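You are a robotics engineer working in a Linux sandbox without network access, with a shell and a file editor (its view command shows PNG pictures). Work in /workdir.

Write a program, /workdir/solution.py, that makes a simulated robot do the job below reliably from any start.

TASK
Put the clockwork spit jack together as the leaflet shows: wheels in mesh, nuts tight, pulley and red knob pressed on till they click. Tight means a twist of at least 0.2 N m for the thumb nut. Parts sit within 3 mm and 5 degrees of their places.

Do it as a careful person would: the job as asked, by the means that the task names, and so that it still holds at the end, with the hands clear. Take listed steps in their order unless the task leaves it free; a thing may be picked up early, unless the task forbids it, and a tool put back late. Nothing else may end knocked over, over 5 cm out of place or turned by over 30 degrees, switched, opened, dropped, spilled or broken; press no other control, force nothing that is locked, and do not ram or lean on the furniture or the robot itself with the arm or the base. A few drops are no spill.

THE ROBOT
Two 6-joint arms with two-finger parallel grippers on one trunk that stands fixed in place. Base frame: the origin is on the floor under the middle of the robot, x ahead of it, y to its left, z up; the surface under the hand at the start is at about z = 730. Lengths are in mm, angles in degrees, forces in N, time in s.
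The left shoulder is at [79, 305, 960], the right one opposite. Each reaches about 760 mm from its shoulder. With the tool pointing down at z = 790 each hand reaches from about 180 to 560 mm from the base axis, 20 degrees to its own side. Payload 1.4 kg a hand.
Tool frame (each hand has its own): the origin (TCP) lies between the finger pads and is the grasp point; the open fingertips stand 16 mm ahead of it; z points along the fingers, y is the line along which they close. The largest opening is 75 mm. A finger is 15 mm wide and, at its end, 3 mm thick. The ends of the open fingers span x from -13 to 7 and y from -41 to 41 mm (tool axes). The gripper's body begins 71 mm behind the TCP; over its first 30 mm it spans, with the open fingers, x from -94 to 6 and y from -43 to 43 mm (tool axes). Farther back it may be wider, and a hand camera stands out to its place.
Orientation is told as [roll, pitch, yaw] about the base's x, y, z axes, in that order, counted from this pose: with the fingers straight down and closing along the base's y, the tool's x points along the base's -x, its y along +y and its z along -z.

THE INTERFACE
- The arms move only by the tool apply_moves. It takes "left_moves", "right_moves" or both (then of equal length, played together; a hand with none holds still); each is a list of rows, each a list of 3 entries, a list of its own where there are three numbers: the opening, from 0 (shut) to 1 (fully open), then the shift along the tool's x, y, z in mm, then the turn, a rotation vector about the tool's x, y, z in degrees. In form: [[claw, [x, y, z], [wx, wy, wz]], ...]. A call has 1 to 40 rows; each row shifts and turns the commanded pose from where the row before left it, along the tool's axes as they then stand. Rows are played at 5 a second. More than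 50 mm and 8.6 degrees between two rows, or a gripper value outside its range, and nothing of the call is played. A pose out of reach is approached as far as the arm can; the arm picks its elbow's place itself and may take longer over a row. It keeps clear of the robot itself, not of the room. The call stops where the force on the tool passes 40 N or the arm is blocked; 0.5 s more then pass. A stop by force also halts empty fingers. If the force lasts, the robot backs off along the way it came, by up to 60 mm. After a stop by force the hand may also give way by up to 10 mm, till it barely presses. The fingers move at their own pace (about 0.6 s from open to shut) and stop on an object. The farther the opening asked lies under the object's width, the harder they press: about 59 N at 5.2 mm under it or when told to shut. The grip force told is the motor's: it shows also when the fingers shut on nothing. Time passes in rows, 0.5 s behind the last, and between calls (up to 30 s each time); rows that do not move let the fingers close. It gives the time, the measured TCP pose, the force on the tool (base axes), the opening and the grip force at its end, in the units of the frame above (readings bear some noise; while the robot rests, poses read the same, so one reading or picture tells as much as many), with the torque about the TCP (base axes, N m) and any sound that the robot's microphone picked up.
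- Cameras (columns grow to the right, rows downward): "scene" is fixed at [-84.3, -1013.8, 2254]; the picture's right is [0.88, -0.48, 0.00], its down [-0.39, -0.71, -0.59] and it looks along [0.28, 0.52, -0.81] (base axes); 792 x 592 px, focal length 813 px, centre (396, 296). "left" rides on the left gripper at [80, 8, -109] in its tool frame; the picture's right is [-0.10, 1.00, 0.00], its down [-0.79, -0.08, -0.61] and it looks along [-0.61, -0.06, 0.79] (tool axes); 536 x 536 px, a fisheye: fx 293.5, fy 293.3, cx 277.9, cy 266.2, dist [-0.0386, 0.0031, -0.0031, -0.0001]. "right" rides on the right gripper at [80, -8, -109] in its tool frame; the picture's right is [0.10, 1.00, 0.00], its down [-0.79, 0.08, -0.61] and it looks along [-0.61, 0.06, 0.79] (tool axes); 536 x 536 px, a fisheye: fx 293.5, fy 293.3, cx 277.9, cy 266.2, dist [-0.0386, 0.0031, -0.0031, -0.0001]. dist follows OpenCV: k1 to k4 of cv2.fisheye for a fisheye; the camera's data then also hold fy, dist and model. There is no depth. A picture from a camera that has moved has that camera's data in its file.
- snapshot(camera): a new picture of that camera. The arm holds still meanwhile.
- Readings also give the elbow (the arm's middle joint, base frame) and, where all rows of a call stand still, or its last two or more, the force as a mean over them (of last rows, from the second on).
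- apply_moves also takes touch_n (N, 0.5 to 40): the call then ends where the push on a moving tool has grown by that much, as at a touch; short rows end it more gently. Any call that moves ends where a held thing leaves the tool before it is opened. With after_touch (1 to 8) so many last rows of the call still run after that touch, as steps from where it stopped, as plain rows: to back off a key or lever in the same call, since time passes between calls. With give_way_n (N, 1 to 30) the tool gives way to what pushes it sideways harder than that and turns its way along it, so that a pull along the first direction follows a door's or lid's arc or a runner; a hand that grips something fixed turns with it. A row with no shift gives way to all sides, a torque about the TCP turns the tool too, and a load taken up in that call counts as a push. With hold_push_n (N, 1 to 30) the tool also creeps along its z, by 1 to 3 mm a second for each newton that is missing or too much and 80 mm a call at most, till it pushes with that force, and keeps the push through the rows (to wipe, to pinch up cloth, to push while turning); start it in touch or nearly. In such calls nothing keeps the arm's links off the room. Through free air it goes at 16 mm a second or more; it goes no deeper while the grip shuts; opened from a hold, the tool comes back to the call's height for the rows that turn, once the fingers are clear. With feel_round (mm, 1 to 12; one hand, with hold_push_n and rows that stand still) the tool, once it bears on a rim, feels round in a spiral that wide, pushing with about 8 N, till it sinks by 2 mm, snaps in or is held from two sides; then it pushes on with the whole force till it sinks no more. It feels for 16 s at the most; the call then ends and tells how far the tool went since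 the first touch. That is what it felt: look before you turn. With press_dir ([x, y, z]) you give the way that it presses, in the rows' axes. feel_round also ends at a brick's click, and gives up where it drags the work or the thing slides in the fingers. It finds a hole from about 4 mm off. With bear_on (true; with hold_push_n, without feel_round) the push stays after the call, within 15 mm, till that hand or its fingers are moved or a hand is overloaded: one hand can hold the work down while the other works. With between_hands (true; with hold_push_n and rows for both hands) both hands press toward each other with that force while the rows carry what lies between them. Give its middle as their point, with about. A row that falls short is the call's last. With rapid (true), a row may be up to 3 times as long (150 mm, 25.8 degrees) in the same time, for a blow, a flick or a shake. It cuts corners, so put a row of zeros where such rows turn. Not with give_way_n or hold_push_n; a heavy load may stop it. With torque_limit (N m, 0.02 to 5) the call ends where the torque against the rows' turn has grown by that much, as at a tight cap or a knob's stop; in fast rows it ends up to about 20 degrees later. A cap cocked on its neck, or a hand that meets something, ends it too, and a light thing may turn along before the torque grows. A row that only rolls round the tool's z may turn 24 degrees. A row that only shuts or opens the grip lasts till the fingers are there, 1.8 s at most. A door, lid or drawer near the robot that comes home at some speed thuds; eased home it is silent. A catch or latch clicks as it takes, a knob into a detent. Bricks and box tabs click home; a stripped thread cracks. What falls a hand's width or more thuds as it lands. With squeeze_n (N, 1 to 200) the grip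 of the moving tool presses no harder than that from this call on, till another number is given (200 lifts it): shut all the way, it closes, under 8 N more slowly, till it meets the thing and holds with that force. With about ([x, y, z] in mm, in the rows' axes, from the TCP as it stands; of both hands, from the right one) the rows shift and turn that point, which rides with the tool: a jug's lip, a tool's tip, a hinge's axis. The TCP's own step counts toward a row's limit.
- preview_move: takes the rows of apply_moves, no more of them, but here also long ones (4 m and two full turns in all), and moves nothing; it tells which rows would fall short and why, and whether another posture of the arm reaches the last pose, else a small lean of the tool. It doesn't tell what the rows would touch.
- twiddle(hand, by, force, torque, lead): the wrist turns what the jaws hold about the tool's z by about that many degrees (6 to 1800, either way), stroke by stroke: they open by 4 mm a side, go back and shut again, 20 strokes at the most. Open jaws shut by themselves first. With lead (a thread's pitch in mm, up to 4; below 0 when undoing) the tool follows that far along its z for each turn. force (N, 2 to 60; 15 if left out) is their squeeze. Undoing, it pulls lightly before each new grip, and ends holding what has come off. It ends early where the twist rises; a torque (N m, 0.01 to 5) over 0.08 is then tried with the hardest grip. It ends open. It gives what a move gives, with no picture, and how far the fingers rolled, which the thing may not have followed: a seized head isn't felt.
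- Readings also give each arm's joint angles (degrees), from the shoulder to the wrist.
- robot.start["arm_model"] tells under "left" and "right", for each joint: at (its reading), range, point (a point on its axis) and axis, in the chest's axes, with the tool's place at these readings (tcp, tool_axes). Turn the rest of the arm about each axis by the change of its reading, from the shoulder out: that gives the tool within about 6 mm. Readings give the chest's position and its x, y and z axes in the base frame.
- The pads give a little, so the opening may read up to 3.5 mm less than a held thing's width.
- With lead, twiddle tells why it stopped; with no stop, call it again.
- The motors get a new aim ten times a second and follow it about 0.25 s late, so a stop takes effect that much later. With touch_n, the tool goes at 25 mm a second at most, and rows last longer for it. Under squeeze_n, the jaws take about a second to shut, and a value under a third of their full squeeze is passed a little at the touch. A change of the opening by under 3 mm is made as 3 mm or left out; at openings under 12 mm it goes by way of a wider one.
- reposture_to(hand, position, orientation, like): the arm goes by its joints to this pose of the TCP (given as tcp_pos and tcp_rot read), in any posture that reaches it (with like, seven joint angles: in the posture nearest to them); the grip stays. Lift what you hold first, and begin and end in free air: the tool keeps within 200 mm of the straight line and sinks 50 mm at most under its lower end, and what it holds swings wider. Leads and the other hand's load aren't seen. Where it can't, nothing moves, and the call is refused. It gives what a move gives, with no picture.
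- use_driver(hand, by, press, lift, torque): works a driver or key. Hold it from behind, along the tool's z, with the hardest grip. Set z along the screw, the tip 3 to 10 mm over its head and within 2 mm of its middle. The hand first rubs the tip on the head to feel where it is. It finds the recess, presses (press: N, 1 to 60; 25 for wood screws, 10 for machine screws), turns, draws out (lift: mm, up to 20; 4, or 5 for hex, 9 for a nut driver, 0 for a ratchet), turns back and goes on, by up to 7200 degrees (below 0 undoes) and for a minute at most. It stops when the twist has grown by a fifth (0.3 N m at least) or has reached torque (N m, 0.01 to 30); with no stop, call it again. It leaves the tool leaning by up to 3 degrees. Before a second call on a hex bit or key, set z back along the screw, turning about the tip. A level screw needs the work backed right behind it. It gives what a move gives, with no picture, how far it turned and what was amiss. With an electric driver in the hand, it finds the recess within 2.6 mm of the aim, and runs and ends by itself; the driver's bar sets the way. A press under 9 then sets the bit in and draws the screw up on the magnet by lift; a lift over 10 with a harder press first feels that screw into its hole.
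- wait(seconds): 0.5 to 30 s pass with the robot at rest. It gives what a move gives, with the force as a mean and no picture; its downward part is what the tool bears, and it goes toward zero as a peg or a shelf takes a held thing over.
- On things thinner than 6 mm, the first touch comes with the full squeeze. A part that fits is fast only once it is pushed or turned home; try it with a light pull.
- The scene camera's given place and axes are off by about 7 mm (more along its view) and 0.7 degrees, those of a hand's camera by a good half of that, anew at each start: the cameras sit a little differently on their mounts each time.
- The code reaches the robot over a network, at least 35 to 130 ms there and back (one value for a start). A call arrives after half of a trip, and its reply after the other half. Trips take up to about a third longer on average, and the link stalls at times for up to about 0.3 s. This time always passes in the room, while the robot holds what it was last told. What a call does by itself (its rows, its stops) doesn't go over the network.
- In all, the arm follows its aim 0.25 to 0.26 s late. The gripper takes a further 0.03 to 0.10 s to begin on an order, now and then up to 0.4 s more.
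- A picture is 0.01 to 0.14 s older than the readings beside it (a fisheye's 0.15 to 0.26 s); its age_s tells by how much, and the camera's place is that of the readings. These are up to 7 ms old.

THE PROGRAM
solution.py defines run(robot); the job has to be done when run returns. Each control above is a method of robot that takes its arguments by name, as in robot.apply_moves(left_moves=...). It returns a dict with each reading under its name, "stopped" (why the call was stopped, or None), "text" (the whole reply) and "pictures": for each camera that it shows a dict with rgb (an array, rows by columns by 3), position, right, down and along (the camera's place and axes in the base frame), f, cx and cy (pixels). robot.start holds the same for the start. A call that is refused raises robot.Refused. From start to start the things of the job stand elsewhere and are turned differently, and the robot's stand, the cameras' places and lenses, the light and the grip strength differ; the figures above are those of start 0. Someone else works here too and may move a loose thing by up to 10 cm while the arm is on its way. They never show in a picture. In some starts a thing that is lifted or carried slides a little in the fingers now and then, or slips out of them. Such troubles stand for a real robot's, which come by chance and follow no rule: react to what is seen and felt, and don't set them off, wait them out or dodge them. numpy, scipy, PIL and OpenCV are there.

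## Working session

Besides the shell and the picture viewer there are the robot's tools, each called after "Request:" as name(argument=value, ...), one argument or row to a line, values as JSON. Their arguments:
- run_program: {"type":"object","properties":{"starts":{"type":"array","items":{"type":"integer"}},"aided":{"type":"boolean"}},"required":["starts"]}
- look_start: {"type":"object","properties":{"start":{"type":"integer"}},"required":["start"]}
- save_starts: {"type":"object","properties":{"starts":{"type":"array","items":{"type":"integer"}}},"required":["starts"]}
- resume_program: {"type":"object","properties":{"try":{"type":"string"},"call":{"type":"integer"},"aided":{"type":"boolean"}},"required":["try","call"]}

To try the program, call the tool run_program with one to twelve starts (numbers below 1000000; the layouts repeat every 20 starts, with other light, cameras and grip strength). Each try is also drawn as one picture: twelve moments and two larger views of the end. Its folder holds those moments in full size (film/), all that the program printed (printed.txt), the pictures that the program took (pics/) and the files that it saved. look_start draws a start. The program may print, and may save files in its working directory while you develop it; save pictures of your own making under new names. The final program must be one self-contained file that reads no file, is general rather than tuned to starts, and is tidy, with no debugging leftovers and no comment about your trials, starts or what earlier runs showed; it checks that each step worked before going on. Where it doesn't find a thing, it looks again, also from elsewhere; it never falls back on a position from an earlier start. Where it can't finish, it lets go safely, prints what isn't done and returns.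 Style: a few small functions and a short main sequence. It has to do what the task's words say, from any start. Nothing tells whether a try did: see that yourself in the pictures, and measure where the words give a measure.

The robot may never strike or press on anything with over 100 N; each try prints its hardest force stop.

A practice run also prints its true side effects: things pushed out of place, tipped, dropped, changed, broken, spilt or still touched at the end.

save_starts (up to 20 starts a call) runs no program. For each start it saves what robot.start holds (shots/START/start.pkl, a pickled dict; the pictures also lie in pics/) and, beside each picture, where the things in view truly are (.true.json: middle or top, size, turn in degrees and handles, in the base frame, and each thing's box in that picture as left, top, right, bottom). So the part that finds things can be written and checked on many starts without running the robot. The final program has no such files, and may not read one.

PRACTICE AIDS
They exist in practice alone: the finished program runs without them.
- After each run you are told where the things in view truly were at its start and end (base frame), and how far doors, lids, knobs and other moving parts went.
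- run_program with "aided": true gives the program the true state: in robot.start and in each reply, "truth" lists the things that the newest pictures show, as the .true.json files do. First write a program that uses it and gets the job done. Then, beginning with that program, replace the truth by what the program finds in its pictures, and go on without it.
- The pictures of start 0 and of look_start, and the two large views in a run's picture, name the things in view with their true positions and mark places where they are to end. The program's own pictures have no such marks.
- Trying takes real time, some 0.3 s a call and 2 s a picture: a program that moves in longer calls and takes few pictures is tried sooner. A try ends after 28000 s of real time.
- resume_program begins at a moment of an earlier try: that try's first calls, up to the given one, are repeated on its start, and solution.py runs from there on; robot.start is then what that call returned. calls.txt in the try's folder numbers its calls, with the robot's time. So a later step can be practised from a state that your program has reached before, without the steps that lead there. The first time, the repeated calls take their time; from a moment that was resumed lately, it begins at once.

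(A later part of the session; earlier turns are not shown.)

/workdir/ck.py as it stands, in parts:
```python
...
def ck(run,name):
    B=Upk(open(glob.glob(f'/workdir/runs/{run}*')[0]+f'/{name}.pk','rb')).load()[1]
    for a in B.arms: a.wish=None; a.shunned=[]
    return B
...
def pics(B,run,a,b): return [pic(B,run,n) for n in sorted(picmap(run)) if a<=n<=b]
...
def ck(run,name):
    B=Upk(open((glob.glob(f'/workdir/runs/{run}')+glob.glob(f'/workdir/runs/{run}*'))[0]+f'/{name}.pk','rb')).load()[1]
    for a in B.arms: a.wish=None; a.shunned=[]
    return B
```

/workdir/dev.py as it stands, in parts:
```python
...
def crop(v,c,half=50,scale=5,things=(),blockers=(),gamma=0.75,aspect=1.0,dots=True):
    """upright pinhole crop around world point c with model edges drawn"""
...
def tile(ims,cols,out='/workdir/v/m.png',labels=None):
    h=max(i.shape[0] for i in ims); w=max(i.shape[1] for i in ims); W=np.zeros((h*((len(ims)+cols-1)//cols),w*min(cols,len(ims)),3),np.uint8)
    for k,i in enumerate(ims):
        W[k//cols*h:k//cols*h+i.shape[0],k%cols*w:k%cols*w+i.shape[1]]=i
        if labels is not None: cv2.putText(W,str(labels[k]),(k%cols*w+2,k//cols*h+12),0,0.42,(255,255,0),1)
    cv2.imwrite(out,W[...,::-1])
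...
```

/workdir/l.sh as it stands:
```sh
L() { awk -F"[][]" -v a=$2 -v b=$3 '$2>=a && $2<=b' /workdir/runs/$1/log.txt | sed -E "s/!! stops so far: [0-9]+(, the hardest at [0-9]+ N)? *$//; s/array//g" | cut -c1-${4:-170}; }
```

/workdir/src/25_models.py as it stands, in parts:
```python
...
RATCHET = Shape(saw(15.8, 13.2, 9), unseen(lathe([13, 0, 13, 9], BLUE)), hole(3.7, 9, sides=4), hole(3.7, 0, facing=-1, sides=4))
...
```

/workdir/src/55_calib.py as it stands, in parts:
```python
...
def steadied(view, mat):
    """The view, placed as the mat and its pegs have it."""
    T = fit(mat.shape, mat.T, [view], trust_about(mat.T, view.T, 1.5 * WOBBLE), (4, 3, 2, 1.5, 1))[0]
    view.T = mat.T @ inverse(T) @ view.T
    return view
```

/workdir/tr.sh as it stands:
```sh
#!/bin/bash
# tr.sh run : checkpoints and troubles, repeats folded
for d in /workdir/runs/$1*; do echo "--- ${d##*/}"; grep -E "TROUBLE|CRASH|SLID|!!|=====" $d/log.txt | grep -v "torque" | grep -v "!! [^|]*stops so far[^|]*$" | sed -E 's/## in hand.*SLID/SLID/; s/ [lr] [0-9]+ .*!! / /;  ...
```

```bash
cd /workdir; ./tr.sh 042; cat runs/042*/printed.txt
```

```text
--- 042_start0
bring_frame[132] <[149] there is no free way for the hand> s0[188] s1[217] s2[243] s3[267] s4[289] s5[388] s6[413] s7[443] s8[490] <[503] stopped in row 5 (right hand): the held thing left the tool; the> <[504] the thumb nut has slipped out of the fingers> s9[616] s10[754] s11[909] s12[934] s13[958] s14[987] <[1008] snap> s15[1012] s16[1034] <[1061] snap> finished[1067] 
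--- 042_start2
bring_frame[134] <[148] stopped in row 40 (right hand): the arm was blocked; the command> <[149] travel [173.4 28. 35.6 -6.2 5.8 -0.6]> <[155] SLID> s0[162] s1[199] s2[221] s3[244] s4[284] s5[310] s6[383] s7[416] s8[461] s9[587] s10[749] s11[927] <[940] SLID> s12[970] s13[995] s14[1019] <[1059] snap> s15[1063] s16[1083] <[1107] snap> finished[1113] 
--- 042_start3
bring_frame[249] s0[270] s1[312] s2[335] s3[365] s4[409] <[518] the pillar sits too high> <[521] the pillar isn't where it was> s5[574] s6[613] s7[643] s8[684] s9[794] s10[931] s11[1156] <[1170] the ratchet isn't where it was> +s12[1500] s13[1527] s14[1550] <[1588] snap> s15[1592] s16[1612] <[1639] snap> finished[1645] 
--- 042_start5
bring_frame[135] s0[161] s1[210] s2[287] s3[312] s4[354] s5[386] s6[424] s7[454] s8[487] s9[674] s10[863] s11[1086] s12[1184] <[1188] a pose is out of reach> +s13[1263] s14[1290] <[1358] snap> s15[1362] s16[1383] <[1405] snap> finished[1411] 
--- 042_start8
bring_frame[135] s0[156] s1[184] s2[209] s3[233] s4[271] s5[298] s6[326] s7[366] s8[400] s9[517] s10[656] s11[814] s12[842] s13[903] s14[927] <[953] snap> s15[957] <[969] stopped in row 6 (right hand): the held thing left the tool; the> <[970] the bell has slipped out of the fingers> s16[1013] <[1085] snap> finished[1091] 
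--- 042_start9
bring_frame[135] s0[154] <[169] SLID> s1[196] s2[220] s3[243] s4[268] s5[367] s6[391] s7[418] s8[465] s9[568] s10[704] s11[861] <[873] stopped in row 1 (left hand): the held thing left the tool; the> <[874] the ratchet has slipped out of the fingers> s12[928] s13[948] s14[972] <[1018] snap> s15[1022] s16[1048] <[1073] snap> finished[1079] 
```

View /workdir/runs/042_start3/film.png

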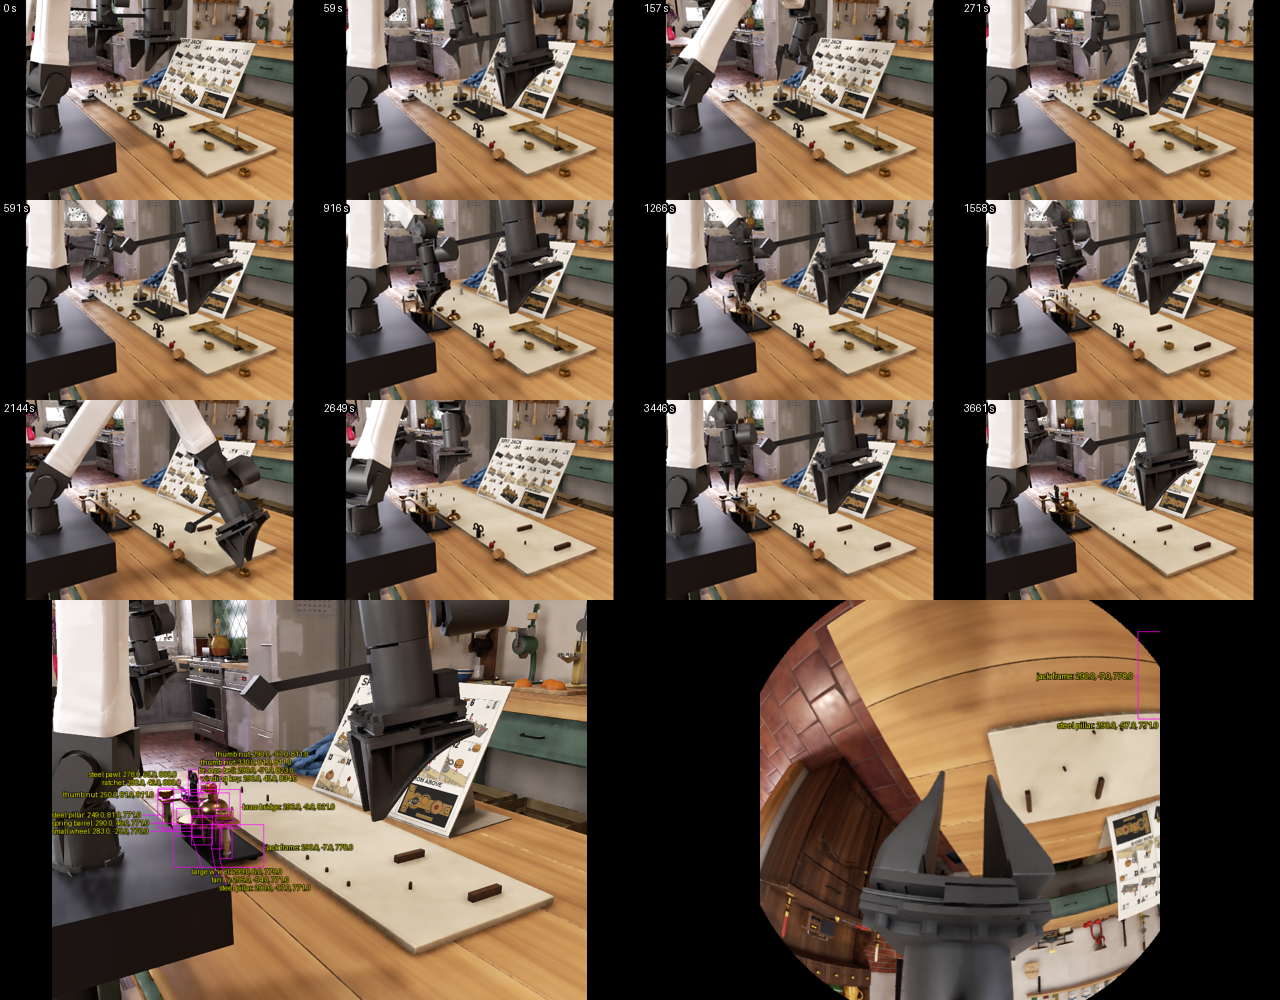

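```bash
cd /workdir && . ./l.sh; L 042_start0 132 165 150 | grep -v anchor; echo; L 042_start2 140 162 150 | grep -v anchor
```

```text
[132] ## found bridge 955 [ 526.8 -446.8  776.3] 0
[132] ## found spring barrel 253 [523.8  61.8 769.9] 0
[132] ## found bell 224 [ 457.6 -291.   756.4] 0
[132] ## found large wheel 167 [493.4 152.9 777.7] 0
[132] ## found key 191 [ 404.9 -362.4  763.2] 0
[132] ## way up pulley 0 6 [186. 111.]
[132] ## found pulley 155 [ 432.2 -419.4  748.4] 0
[132] ## found fly 132 [442.5 316.  770.1] 0
[132] ## found pillar 137 [551.7 274.5 770.1] 0
[132] ## found pillar 139 [497.6 272.2 770.2] 0
[132] ## way up thumb nut 0 6 [106.  36.]
[132] ## found thumb nut 102 [ 369.  -234.7  749.2] 0
[132] ## way up thumb nut 0 6 [124.  55.]
[132] ## found thumb nut 114 [ 384.6 -103.6  749.8] 0
[132] ## found pawl 89 [430.7 160.9 746.6] 0
[132] ## way up thumb nut 0 5 [85. 40.]
[132] ## found thumb nut 102 [ 376.6 -551.2  749.9] 0
[132] ## found small wheel 65 [344.3 269.2 758.5] 0
[132] ## found pillar 42 [325.2 198.  740.8] 84
[132] ## way up ratchet 48 6 [73.  8. -1. 23.]
[132] ## found ratchet 40 [354.9  28.8 744.9] 48
[132] ## way up red knob 0 6 [57.  8.]
[132] ## found red knob 49 [ 362.3 -499.1  750.3] 0
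[132] ## ===== bring_frame clock 321.4 cpu 93 MB 338 02:52
[134] l 40  [343.7, -1.6, 850.3] F [1.0, -1.3, 0.2] M [0.04, 0.03, 0.03] w 75.1 0.2 
[135] l 8  [336.7, -11.3, 804.1] F [-0.5, -0.6, 0.6] M [-0.02, 0.01, 0.02] w 75.1 0.1 
[138] l 35  [397.5, 11.7, 813.3] F [0.2, 0.1, -0.3] M [0.02, -0.01, -0.06] w 75.1 0.0 
[141] l 29  [360.0, -15.7, 819.7] F [1.4, -1.9, -1.1] M [0.04, 0.06, -0.03] w 75.1 0.1 
[144] l 28  [391.7, 20.6, 817.0] F [-2.2, 0.9, -0.2] M [-0.02, -0.02, -0.01] w 75.1 0.1 
[145] ## way up ratchet 48 4 [ 61. -18. -28.  -4.]
[145] ## way up ratchet 48 4 [ 62. -18. -26.  -9.]
[145] ## inspect ratchet 52 ((0.42505748771043506, 0.5782667583913251), 48)
[145] ## plan ratchet 48 cost 2.3 1.2 1
[147] l 40  [406.0, 341.2, 923.8] F [1.9, -0.1, 0.6] M [0.06, 0.06, 0.02] w 75.1 0.0 
[148] l 23  [311.5, 477.4, 937.3] F [2.0, 1.3, 0.5] M [0.0, 0.01, 0.06] w 75.1 0.0 
[149] ## route [14.  2.] -inf
[149] ## TROUBLE there is no free way for the hand
[149] ## plan ratchet 48 cost 3.0 1.4 1
[151] r 40  [390.8, -25.5, 864.3] F [-1.3, -2.2, -0.8] M [-0.03, 0.01, 0.05] w 45.9 0.1 
[152] r 14  [349.5, 39.5, 787.1] F [-0.1, 0.5, 1.2] M [0.01, 0.04, -0.01] w 45.9 0.0 
[153] ## approach ratchet right 110 [ 4.   1.7  0.1  1.6 -0.2  1.4] 31.6 [ 1.2  2.1 18. ] [-0.2 -0.3 -0.9]
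[153] ## way in [-4.4  0.7  0. ]
[154] r 2  [352.3, 37.2, 770.9] F [0.4, 0.5, 0.2] M [-0.02, 0.03, -0.06] w 45.9 0.0 
[155] r 2  [352.9, 38.6, 770.7] F [-1.3, -1.9, 0.6] M [-0.01, 0.0, -0.05] w 45.9 0.1 
[156] r 3  [350.1, 39.4, 759.6] F [-0.4, 0.2, 4.8] M [0.03, 0.06, 0.03] w 45.9 0.0 
[157] r 2  [356.7, 37.3, 760.2] F [-0.9, -1.2, 1.4] M [-0.03, 0.03, -0.01] w 45.9 0.0 
[157] ## at [ 0.6  1.1 -1.3] [-0.1  0.  -0.  -0.2  0.  -0.1]
[158] r 1 {'squeeze_n': 60} [356.6, 38.2, 760.0] F [-2.8, -2.1, 1.7] M [0.04, -0.01, 0.03] w 29.7 58.7 
[159] r 4  [358.3, 37.9, 779.0] F [0.7, 0.9, -1.8] M [0.04, 0.01, -0.01] w 29.7 59.1 
[160] ## in hand (69, ([ 0.3,  0.4, -0.8, -0.3,  0.3,  0.2])) (68, ([ 1.1,  0.3, -1.6, -0.3,  1.4,  0.2])) 
[160] ## next False 1.3 0
[160] ## next False 1.3 0
[162] r 40  [466.5, -388.7, 875.4] F [-1.6, 0.9, -1.1] M [-0.05, -0.03, 0.01] w 29.7 58.7 
[163] r 19  [422.1, -503.0, 775.9] F [-0.3, -0.5, 0.1] M [-0.02, 0.03, -0.02] w 29.7 59.3 
[164] ## in hand (83, ([ 0.2,  0. , -0.3, -0.1,  0.1,  0.2])) (84, ([ 0.5,  0.1, -0.7, -0.1,  0.4,  0.1])) 
[165] r 2  [427.4, -499.4, 765.9] F [-2.4, 1.3, 0.7] M [-0.03, 0.01, 0.0] w 29.7 58.7 

[140] r 11  [557.4, 39.0, 866.0] F [-2.3, -1.2, 1.3] M [-0.02, 0.06, -0.01] w 20.5 0.1 
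[141] ## approach frame right 1271 [-1.1 -0.8 -0.7  0.   0.2 -0.2] 6 [-7.6  7.1 52.7] [-0.6  0.2 -0.8]
[141] ## way in [0. 0. 0.]
[142] r 7  [560.7, 32.2, 810.1] F [1.2, 1.2, 0.1] M [-0.03, 0.05, 0.0] w 20.5 0.0 
[143] r 2  [558.3, 36.8, 811.1] F [3.1, 0.5, -1.4] M [-0.01, -0.01, -0.02] w 20.5 0.0 
[144] r 2  [559.0, 36.9, 811.5] F [2.0, 1.4, -0.7] M [-0.03, 0.0, -0.01] w 20.5 0.0 
[145] r 3  [558.6, 38.1, 799.6] F [1.8, 0.6, 0.1] M [-0.02, -0.01, -0.01] w 20.5 0.0 
[145] ## at [ 0.5 -0.5  0.4] [-0.  -0.  -0.2 -0.   0.  -0. ]
[146] r 1 {'squeeze_n': 60} [558.9, 37.9, 797.5] F [-0.9, -2.3, 1.2] M [0.01, 0.37, 0.06] w 5.6 55.0 
[146] ## next False 0.4 0
[146] ## next False 0.4 0
[148] r 40  [469.2, 38.8, 840.4] F [-0.9, 1.8, -11.5] M [0.11, -0.52, -0.08] w 5.9 55.2 !! stopped in row 40 (right hand): the arm was blocked; the co
[149] ## TROUBLE travel [173.4  28.   35.6  -6.2   5.8  -0.6]
[150] r 1  [470.5, 37.2, 840.9] F [-1.3, -1.0, -12.4] M [0.02, -0.07, -0.03] w 5.6 55.4 
[151] r 4  [469.2, 35.4, 863.0] F [-0.2, -1.9, -14.8] M [0.02, -0.13, 0.03] w 5.6 54.8 
[152] r 40  [375.4, 37.9, 878.7] F [2.4, 1.4, -13.0] M [-0.07, -0.02, 0.04] w 5.6 55.5 
[153] r 40  [294.9, 15.2, 824.0] F [0.6, 0.4, -8.2] M [-0.29, 0.11, 0.0] w 5.6 55.0 
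[154] r 7  [299.5, 21.2, 812.9] F [0.5, 1.5, -6.9] M [-0.37, 0.15, 0.04] w 5.6 55.5 
[155] ## in hand (88, ([ 1.2, -1.3,  0.5,  1.5, -0.1,  0. ])) (269, ([ -8.3,  -1.1,  18. ,   1.1, -14.8,   0.3])) SLID
[156] r 18  [289.6, 11.2, 797.7] F [-2.0, -1.6, -13.6] M [0.23, -0.09, 0.0] w 5.6 55.0 
[157] r 5  [292.3, 9.8, 789.4] F [-0.1, 1.3, -11.3] M [0.06, -0.12, 0.05] w 5.6 54.6 
[158] r 2  [290.5, 11.6, 788.9] F [-0.2, -1.5, -6.6] M [0.09, -0.24, 0.03] w 5.6 55.4 
[158] ## down [-1.8  0.4 -2.3  0.2  0.2  0. ] [-0.2 -1.5 -6.6]
[159] r 1  [290.3, 10.1, 787.3] F [-0.7, 0.3, -3.1] M [0.16, -0.41, 0.04] w 5.6 54.9 
[160] r 1  [290.4, 9.9, 787.3] F [0.5, 0.9, -0.2] M [-0.01, -0.03, 0.03] w 20.8 0.0 
[161] r 11  [289.4, 4.9, 847.3] F [0.4, 0.0, -1.7] M [0.02, -0.02, -0.02] w 20.8 0.0 
[162] ## jack 0.73 [-4.6 -3.9  2.2  0.2  0.2 -4.5]
[162] ## ===== s0 clock 426.1 cpu 87 MB 333 02:52
[162] ## plan spring barrel 0 cost 1.4 1.3 1
```

```bash
cd /workdir && . ./l.sh; L 042_start3 0 250 130 | grep "##" ; L 042_start3 409 574 150 | grep "##" | grep -v "in hand\|jack\|way in"
```

```text
[132] ## found bridge 867 [ 533.3 -341.4  776. ] 0
[132] ## found bell 224 [381.9 -41.7 756.2] 0
[132] ## found spring barrel 221 [508.3 159.1 769.4] 0
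[132] ## found fly 139 [526.4 418.2 769.8] 0
[132] ## found large wheel 119 [430.1 263.9 777.2] 0
[132] ## found pillar 137 [504.6 360.7 770. ] 0
[132] ## found small wheel 94 [429.5 344.3 769.9] 0
[132] ## found pillar 138 [551.1 234.1 769.7] 0
[132] ## way up thumb nut 0 6 [83. 21.]
[132] ## found thumb nut 88 [371.   57.1 749.2] 0
[132] ## found key 109 [ 375.4 -228.3  762.6] 0
[132] ## way up thumb nut 0 6 [103.  51.]
[132] ## found thumb nut 93 [ 454.5 -365.3  748.7] 0
[132] ## way up thumb nut 180 5 [79. 65.]
[132] ## found thumb nut 52 [ 455.  -494.2  737.5] 180
[132] ## found pawl 56 [369.1 413.3 746.5] 0
[132] ## way up pulley 38 6 [66. 15.]
[132] ## way up pulley 38 6 [66. 13.]
[132] ## found pulley 39 [ 360.6 -355.4  744.5] 38
[132] ## found pillar 55 [313.  281.9 738.5] 89
[132] ## way up red knob 0 6 [ 46. -11.]
[132] ## found red knob 41 [ 370.9 -306.4  749.9] 0
[132] ## way up ratchet 155 6 [-33.  -3. -38.   3.]
[249] ## review bridge 1013
[249] ## review bell 200
[249] ## review spring barrel 313
[249] ## review fly 130
[249] ## review large wheel 140
[249] ## review pillar 123
[249] ## review small wheel 75
[249] ## review pillar 114
[249] ## review thumb nut 74
[249] ## review key 140
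[249] ## review thumb nut 98
[249] ## review thumb nut 84
[249] ## review pawl 61
[249] ## review pulley 87
[249] ## review pillar 72
[249] ## review red knob 52
[249] ## way up ratchet 24 6 [-14. -67. -87. -58.]
[249] ## review bridge 1013
[249] ## review bell 200
[249] ## review spring barrel 313
[249] ## review fly 130
[249] ## review large wheel 140
[249] ## review pillar 123
[249] ## review small wheel 75
[249] ## review pillar 114
[249] ## review thumb nut 74
[249] ## review key 140
[249] ## review thumb nut 98
[249] ## review thumb nut 84
[249] ## review pawl 61
[249] ## review pulley 87
[249] ## review pillar 72
[249] ## review red knob 52
[249] ## way up ratchet 24 6 [-14. -67. -87. -58.]
[249] ## found ratchet 21 [341.  342.7 740.4] 24
[249] ## ===== bring_frame clock 637.5 cpu 86 MB 401 02:54
[249] ## plan frame 0 cost 1.5 0.2 1
[409] ## height fly 4 [(0.29, -0.3), (0.3, 0.2), (0.12, 6.0), (0.22, 10.6), (0.22, 11.2)] [ 0.1 -0.   0.2  0.2 -0.3  0.3]
[409] ## ===== s4 clock 962.1 cpu 97 MB 401 02:58
[424] ## inspect pillar 60 ((0.7357110274837084, 1.634080189348667), 89)
[424] ## plan pillar 89 cost 2.0 14.7 54
[428] ## approach pillar left 87 [-0.3  0.1 -0.1 -0.  -0.1  0.6] 15.6 [11.  0. 40.] [-1.  0. -0.]
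[433] ## at [0.2 0.5 0.4] [-0.1 -0.  -0.3  0.2  0.  -0. ]
[436] ## next False 15.2 89
[442] ## down [-3.5  0.7 -1.3  0.1  0.6  0.1] [-3.1  0.   2.2]
[457] ## inspect pillar 76 ((1.3547081892214297, 1.0638890336793372), 90)
[457] ## plan pillar 90 cost 4.4 6.2 54
[461] ## approach pillar left 58 [-0.9 -0.7  0.4 -0.   0.5 -0.2] 15.6 [11.6  0.  49.1] [-0.8  0.  -0.6]
[466] ## at [-0.4 -0.3 -0.2] [ 0.1 -0.1 -0.1 -0.1  0.1  0.1]
[469] ## next False 6.2 0
[475] ## down [-0.3  0.6  0.4  0.5  0.1 -0. ] [-0.9 -0.9  2.5]
[478] ## plan pillar 0 cost 1.2 0.4 1
[481] ## approach pillar left 121 [ 0.1 -0.3 -0.  -0.1  0.  -0. ] 15.6 [-1.2  0.  48.9] [ 0.2  0.  -1. ]
[484] ## at [0.6 0.5 0.5] [ 0.  -0.4 -0.1 -0.   0.1  0.2]
[487] ## next True 0.4 0
[487] ## next True 0.4 0
[496] ## tap [0. 0.] 0.0 [-0.8 -0.6 -9.6] [ 1.  -0.6 -0.2] 2038.28
[497] ## slide 0 [0. 0.] 51 [-0.8 -0.7 50. ] [ 0.3  0.3 -0.2] [ 1.  -0.7 -0.5]
[498] ## slide 0 [0. 0.] 39 [-1.  -0.1 37.6] [ 0.2  0.3 -0.1] [-0.2 -0.1  0.4]
[499] ## slide 0 [0. 0.] 27 [-0.7  0.1 25.6] [ 0.3  0.4 -0. ] [-0.1 -0.5  1.4]
[500] ## slide 0 [0. 0.] 15 [-0.6  0.6 12.6] [0.1 0.1 0.2] [ 0.3 -0.2  0.9]
[501] ## slide 0 [0. 0.] -4 [-0.6  0.7 -1.2] [0.1 0.2 0.2] [0.9 0.6 6.2]
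[501] ## end [-0.6  0.7 -1.2  0.1  0.2  0.2]
[505] ## height pillar 1 [(0.3, -0.1), (0.33, 4.0), (0.33, 5.2), (0.16, 9.4), (0.16, 10.9)] [ 0.2  0.1  4.   0.3  0.3 -0.1]
[518] ## height pillar 4 [(0.34, -0.1), (0.31, 4.2), (0.36, 4.9), (0.21, 6.5), (0.16, 12.4)] [-0.1  0.6  4.9  0.2  0.2  0.3]
[518] ## TROUBLE the pillar sits too high
[518] ## plan pillar 0 cost 1.1 0.4 1
[521] ## approach pillar left 14 [-0.9 -0.  -0.  -0.   0.1  0. ] 15.6 [-1.2  0.  48.9] [ 0.2  0.  -1. ]
[521] ## TROUBLE the pillar isn't where it was
[536] ## inspect pillar 28 ((0.8007917909248589, 0.23794609035963646), 0)
[536] ## plan pillar 0 cost 1.1 0.4 1
[539] ## approach pillar left 17 [-0.1 -0.6  0.2  0.   0.1  0. ] 15.6 [-1.2  0.  48.9] [ 0.2  0.  -1. ]
[544] ## at [ 0.9 -0.9  0.1] [-0.1  0.1 -0.4  0.3  0.  -0. ]
[547] ## next True 0.8 0
[547] ## next True 0.8 0
[553] ## tap [0. 0.] 0.0 [ 0.3 -0.6 -8.5] [ 1.6 -1.7  0.4] 664.73
[554] ## slide 0 [0. 0.] 52 [-0.5 -0.3 51.2] [-0.1  0.1 -0. ] [-0.2 -0.9  0.7]
[555] ## slide 0 [0. 0.] 40 [-0.3 -0.5 39. ] [0.2 0.4 0.1] [-0.4  0.7  0.4]
[556] ## slide 0 [0. 0.] 28 [-0.3 -0.5 26.2] [0.1 0.3 0.2] [0.5 1.1 0. ]
[557] ## slide 0 [0. 0.] 16 [-0.4 -0.5 15.1] [0.1 0.3 0. ] [0.3 0.1 0.1]
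[558] ## slide 0 [0. 0.] -4 [-0.3 -0.9  3.2] [ 0.1  0.3 -0. ] [0.7 0.8 7.2]
[559] ## slide 0 [-1.4  1.4] -2 [-0.5 -0.8  3.2] [ 0.1  0.3 -0. ] [0.1 0.1 6.6]
[560] ## slide 0 [-0. -4.] -2 [-0.9 -1.1  3.3] [0.4 0.2 0. ] [-1.5  2.6  4.9]
[561] ## slide 0 [2.8 2.8] -2 [-0.7 -0.   2.8] [-0.1  0.6 -0.1] [-3.5 -0.2  7.3]
[562] ## slide 0 [-4.  0.] -2 [-0.9 -1.2  4. ] [ 0.  -0.3  0.2] [ 0.8 -1.   4.3]
[563] ## slide 0 [ 2.8 -2.8] -2 [-0.6 -0.8  3.3] [0.4 0.3 0.2] [-4.5  3.2  5.4]
[564] ## slide 0 [0. 4.] -2 [-0.6 -0.6  3.9] [-0.6  0.3  0. ] [ 1.3 -1.4  2.2]
[565] ## slide 0 [-2.8 -2.8] -2 [-1.1 -1.2  3.4] [ 0.1 -0.3  0.3] [-0.5  3.5  6.2]
[566] ## slide 0 [ 4. -0.] -2 [-0.3 -0.9  3.5] [0.1 0.3 0.1] [-3.9  1.6  3.8]
[567] ## slide 0 [-2.8  2.8] -2 [-0.6 -0.4  4.2] [-0.5 -0.4  0.1] [ 0.6 -1.9  2.8]
[568] ## slide 0 [ 0. -4.] -2 [-0.3 -1.1  3.4] [ 0.2 -0.   0.3] [-2.   3.9  5.2]
[569] ## slide 0 [2.8 2.8] -2 [-0.5 -0.3  3. ] [-0.2  0.4  0.2] [-3.2 -1.   8.6]
[570] ## slide 0 [-4.  0.] -2 [-0.9 -0.8  3.3] [-0.2 -0.   0.2] [ 1.5 -0.6  7.5]
[570] ## end [-0.9 -0.8  3.3 -0.2 -0.   0.2]
[574] ## height pillar 1 [(0.38, 0.3), (0.34, 4.2), (0.37, 5.6), (0.16, 8.3), (0.21, 11.3)] [ 0.3 -0.   0.3 -0.3  0.   0. ]
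[574] ## ===== s5 clock 1305.8 cpu 117 MB 401 03:02
[574] ## plan pillar 0 cost 1.1 0.8 1
```

```bash
cd /workdir && . ./l.sh; L 042_start3 1156 1500 150 | grep "##" | grep -v "in hand\|jack\|way in\|review"; echo; L 042_start5 1086 1263 150 | grep "##" | grep -v "in hand\|jack\|way in\|review"; ls runs/042_start3/x1[1-4]*
```

```text
[1156] ## height thumb nut 1 [(0.39, -0.7), (0.24, 1.8), (0.19, 5.6), (0.13, 9.8), (0.16, 11.5)] [-0.3  0.2 -0.7 -0.2  0.2  0.3]
[1156] ## ===== s11 clock 2559.7 cpu 150 MB 401 03:19
[1170] ## way up ratchet 24 4 [ -7. -72. -84. -88.]
[1170] ## inspect ratchet 14 ((0.724000903558316, 5.641277644198378), 24)
[1170] ## TROUBLE the ratchet isn't where it was
[1182] ## way up ratchet 153 4 [-43.  -5. -16.   2.]
[1301] ## way up ratchet 24 6 [ -4. -56. -87. -53.]
[1301] ## way up ratchet 24 6 [ -4. -56. -87. -53.]
[1301] ## found ratchet 24 [341.  342.9 740.5] 24
[1313] ## way up ratchet 12 4 [-77. -94. -93. -99.]
[1313] ## inspect ratchet 8 ((2.352025252918564, 34.318088800807246), 12)
[1313] ## TROUBLE the ratchet isn't where it was
[1325] ## way up ratchet 152 4 [-53.  -9. -18.  -6.]
[1444] ## way up ratchet 153 6 [-69. -19. -28.  -6.]
[1444] ## way up ratchet 153 6 [-69. -19. -28.  -6.]
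[1444] ## found ratchet 16 [341.3 343.  740.3] 23
[1456] ## way up ratchet 23 4 [  2. -80. -80. -89.]
[1456] ## way up ratchet 155 4 [-79.   2. -42.  10.]
[1456] ## inspect ratchet 15 ((0.5176110540523473, 2.5660494434076817), 23)
[1456] ## plan ratchet 23 cost 1.7 2.1 1
[1460] ## approach ratchet left 22 [ 1.9 -0.1  0.2  1.4 -0.3 -6.4] 31.6 [-0.5 -0.9 18. ] [ 0.  0. -1.]
[1467] ## at [1.7 0.1 0.5] [-0.1 -0.3 -0.1 -0.2 -0.  -0. ]
[1470] ## next True 2.4 0
[1470] ## next True 2.4 0
[1478] ## tap [0. 0.] 0.0 [ 0.8 -1.8 -4. ] [0.3 0.2 2.6] 0.08
[1482] ## tap [-1. -1.] -3.0 [-1.1 -0.9 -4.3] [-0.4 -1.   3.6] 0.0
[1486] ## tap [-1.5 -2. ] -3.9 [-1.8 -0.  -4.7] [-0.7  2.4  4.8] 0.0
[1490] ## tap [-1.5 -2.5] -4.2 [-0.1 -4.6 -4.3] [ 0.1 -0.1  5.3] 0.0
[1495] ## tap [-1.5 -2.5] -4.2 [ -1.4  -2.2 -13.3] [-0.9 -0.4  0.9] 3393.27
[1496] ## slide 0 [0. 0.] -4 [-1.2 -1.8 -2.1] [0.2 0.1 0.2] [-0.6 -0.3  2.6]
[1496] ## end [-1.2 -1.8 -2.1  0.2  0.1  0.2]
[1500] ## height ratchet 1 [(0.31, -0.5), (0.27, 0.6), (0.11, 6.8), (0.16, 9.3), (0.16, 11.2)] [ 0.3 -0.2 -0.5  0.1  0.   0.6]
[1500] ## ===== s12 clock 3404.4 cpu 200 MB 416 03:26
[1500] ## plan pawl 0 cost 2.1 1.7 1

[1086] ## height thumb nut 4 [(0.34, -1.4), (0.29, -0.6), (0.17, 5.1), (0.18, 8.1), (0.14, 10.4)] [ 0.1 -0.  -1.4 -0.6 -0.4 -1.5]
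[1086] ## ===== s11 clock 2443.5 cpu 144 MB 395 03:20
[1103] ## way up ratchet 144 4 [-22.  77.  77.  67.]
[1103] ## way up ratchet 145 4 [-22.  77.  78.  69.]
[1103] ## inspect ratchet 23 ((3.1196398127910814, 20.042774650525814), 21)
[1103] ## plan ratchet 21 cost 4.5 4.7 16
[1107] ## approach ratchet left 33 [ 1.4  0.   0.1  0.3 -0.7  1.8] 31.6 [ 3.4  1.9 18.2] [-0.2 -0.1 -1. ]
[1110] ## at [ 1.5 -0.   0. ] [-0.1 -0.1 -0.1 -0.  -0.  -0.1]
[1113] ## next True 4.6 0
[1113] ## next True 4.6 0
[1121] ## tap [0. 0.] -0.0 [ 0.8  0.1 -4. ] [ 2.1 -0.7  5.2] 0.29
[1126] ## tap [ 0.5 -0.5] -2.0 [ 1.4 -1.3 -4.1] [ 0.3 -0.1  5. ] 0.02
[1128] ## tap [-0.5 -1. ] -3.7 [ 0.6 -2.6 -3.8] [-0.1  0.1  4. ] 0.0
[1132] ## tap [-0.5 -1. ] -3.8 [ 0.9 -1.4 -3.9] [ 2.4 -0.9  5.8] 0.0
[1135] ## tap [-0.5 -1. ] -3.9 [ 0.1 -1.9 -3.5] [ 0.6 -0.7  4.4] 0.0
[1139] ## tap [-1.  -0.5] -3.8 [-0.7 -0.9 -3.3] [ 1.7 -2.1  4.5] 0.0
[1143] ## tap [-0.5  0.5] -3.7 [ 0.1 -0.9 -3.8] [ 1.2 -0.2  3.8] 0.0
[1145] ## tap [-1.   0.5] -3.7 [-1.1  0.2 -3.2] [ 1.3 -0.6  5.1] 0.0
[1148] ## tap [2. 0.] -3.7 [ 1.2  0.3 -3.9] [-2.   1.5  4.5] 0.0
[1150] ## tap [-1.5 -2. ] -3.7 [-1.1 -3.9 -3.8] [ 1.6 -3.   6.5] 0.0
[1152] ## tap [-1.5 -2. ] -3.7 [-1.9  0.1 -3.2] [-0.5 -0.8  3.1] 0.0
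[1155] ## tap [ 2.5 -1. ] -3.6 [ 2.3 -1.9 -8.8] [-1.2  0.   2.5] 7.74
[1156] ## slide 0 [0. 0.] -4 [ 2.4 -2.3 10.1] [-0.2  0.   0.1] [ 1.4 -2.7  8.6]
[1157] ## slide 0 [-1.4  1.4] -2 [ 2.3 -2.2  9.2] [-0.1 -0.6  0.1] [ 3.  -3.2  8. ]
[1158] ## slide 0 [-0. -4.] -2 [ 1.7 -3.1  9.4] [ 0.4 -0.3  0.2] [-2.5  3.1  6.9]
[1159] ## slide 0 [2.8 2.8] -2 [ 2.2 -2.2  8.6] [-0.6 -0.3  0.4] [ 0.9 -4.2  7.3]
[1160] ## slide 0 [-4.  0.] -2 [ 1.5 -2.   8.3] [ 0.1 -1.2  0.3] [1.1 0.2 5.5]
[1161] ## slide 0 [ 2.8 -2.8] -2 [ 2.  -2.9  8.6] [ 0.3 -0.1  0.4] [-2.9  0.9  5.3]
[1162] ## slide 0 [0. 4.] -2 [ 1.8 -2.3  8.3] [-0.7 -0.7  0.3] [ 1.4 -2.7  4.5]
[1163] ## slide 0 [-2.8 -2.8] -2 [ 1.4 -2.7  8.4] [-0.  -0.8  0.2] [-1.1  1.   3.9]
[1164] ## slide 0 [ 4. -0.] -2 [ 2.  -2.7  8.1] [ 0.  -0.4  0.5] [-3.5  0.9  3.9]
[1165] ## slide 0 [-2.8  2.8] -2 [ 1.4 -2.3  7.4] [-0.5 -0.7  0.4] [ 1.1 -3.8  6.9]
[1166] ## slide 0 [ 0. -4.] -2 [ 1.4 -3.   7.8] [ 0.  -0.3  0.3] [-1.4  2.6  3.8]
[1167] ## slide 0 [2.8 2.8] -2 [ 2.  -2.4  6.9] [-0.2 -0.2  0.5] [ 0.3 -3.4  6.1]
[1168] ## slide 0 [-4.  0.] -2 [ 1.1 -2.8  5.8] [-0.  -0.5  0.1] [ 2.6 -2.6  7.7]
[1168] ## end [ 1.1 -2.8  5.8 -0.  -0.5  0.1]
[1172] ## height ratchet 1 [(0.19, 0.4), (0.19, 2.4), (0.15, 4.7), (0.1, 9.3), (0.13, 12.0)] [ 0.3 -0.3  0.4 -0.   0.   1.6]
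[1184] ## height ratchet 4 [(0.32, -0.2), (0.31, -0.0), (0.1, 6.1), (0.13, 9.4), (0.13, 10.4)] [ 0.3 -0.2 -0.2  0.1 -0.1  1.9]
[1184] ## ===== s12 clock 2630.3 cpu 151 MB 406 03:22
[1184] ## plan pawl 0 cost 5.2 3.6 61
[1188] ## approach pawl left 41 [ 2.5 -2.   0.   0.  -0.  -1.3] 12 [-3.3 -1.2 19.3] [ 0.5  0.2 -0.9]
[1188] ## TROUBLE a pose is out of reach
[1201] ## inspect pawl 58 ((2.918533785984596, 1.1574954442302683), 0)
[1201] ## plan pawl 0 cost 9.4 3.6 61
[1205] ## approach pawl left 45 [ 4.7 -3.7 -0.   0.   0.  -0.6] 12 [-3.3 -1.2 19.3] [ 0.5  0.2 -0.9]
[1205] ## TROUBLE a pose is out of reach
[1217] ## inspect pawl 63 ((5.89873904832518, 0.681129800217776), 0)
[1217] ## plan pawl 0 cost 4.5 8.5 61
[1221] ## approach pawl left 72 [-0.5  1.  -0.1 -0.   0.  -0.6] 28.3 [ 8.1 -1.9 19.3] [ 0.   0.5 -0.9]
[1225] ## at [ 0.2 -0.4  0.9] [ 0.  -0.3  0.1 -0.2  0.   0.1]
[1228] ## next False 9.6 0
[1234] ## down [ 1.2 -1.3  0.4 -0.1 -0.2 -0. ] [-2.7  1.9  1.5]
[1237] ## plan pawl 0 cost 2.3 1.1 1
[1241] ## approach pawl left 42 [-1.  -1.1 -0.   0.  -0.   0.5] 12 [-1.3 -0.5 18.9] [ 0.2  0.1 -1. ]
[1247] ## at [ 0.4 -0.3  2. ] [-0.1 -0.1 -0.1 -0.1 -0.   0. ]
[1250] ## next True 5.8 0
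[1250] ## next True 5.8 0
[1258] ## tap [0. 0.] 0.0 [  0.9  -0.5 -10. ] [ 0.7 -0.4  1.6] 3421.36
[1259] ## slide 0 [0. 0.] -4 [ 0.7 -0.3  0.1] [-0.   0.1  0. ] [-0.1  0.2  6.4]
[1259] ## end [ 0.7 -0.3  0.1 -0.   0.1  0. ]
[1263] ## height pawl 1 [(0.44, -0.2), (0.34, 1.9), (0.2, 6.3), (0.18, 9.4), (0.19, 11.1)] [ 0.8  0.1 -0.2 -0.1 -0.   0.9]
[1263] ## ===== s13 clock 2797.0 cpu 167 MB 406 03:24
[1263] ## plan key 0 cost 1.2 0.3 1
runs/042_start3/x1156_jack.jpg
runs/042_start3/x1156_seated.jpg
runs/042_start3/x1170_inspect.jpg
runs/042_start3/x1313_inspect.jpg
runs/042_start3/x1456_inspect.jpg
runs/042_start3/x1460_pick.jpg
runs/042_start3/x1470_hand.jpg
runs/042_start3/x1474_hand.jpg
runs/042_start3/x1474_jack.jpg
```

```bash
cd /workdir && cat > _s.py <<'E'
from ck import *
run='042_start3'
B=ck(run,'s11'); t=[t for t in B.things if t.kind is ratchet][0]
V=pics(B,run,1157,1170)+pics(B,run,1445,1460)
ims=[crop(steadied(v,B.mat),t.middle,32,4,[(RATCHET,t.T)] if k%2 else []) for k,v in enumerate(V)]
run='042_start5'
B=ck(run,'s11'); t=[t for t in B.things if t.kind is ratchet][0]
V=pics(B,run,1087,1107)
ims+=[crop(steadied(v,B.mat),t.middle,32,4,[(RATCHET,t.T)] if k%2 else []) for k,v in enumerate(V)]
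tile(ims,5)
E
python3 _s.py; grep -n "def steadied" -A12 src/*.py
```

```text
src/55_calib.py:94:def steadied(view, mat):
src/55_calib.py-95-    """The view, placed as the mat and its pegs have it."""
src/55_calib.py-96-    T = fit(mat.shape, mat.T, [view], trust_about(mat.T, view.T, 1.5 * WOBBLE), (4, 3, 2, 1.5, 1))[0]
src/55_calib.py-97-    view.T = mat.T @ inverse(T) @ view.T
src/55_calib.py-98-    return view
```

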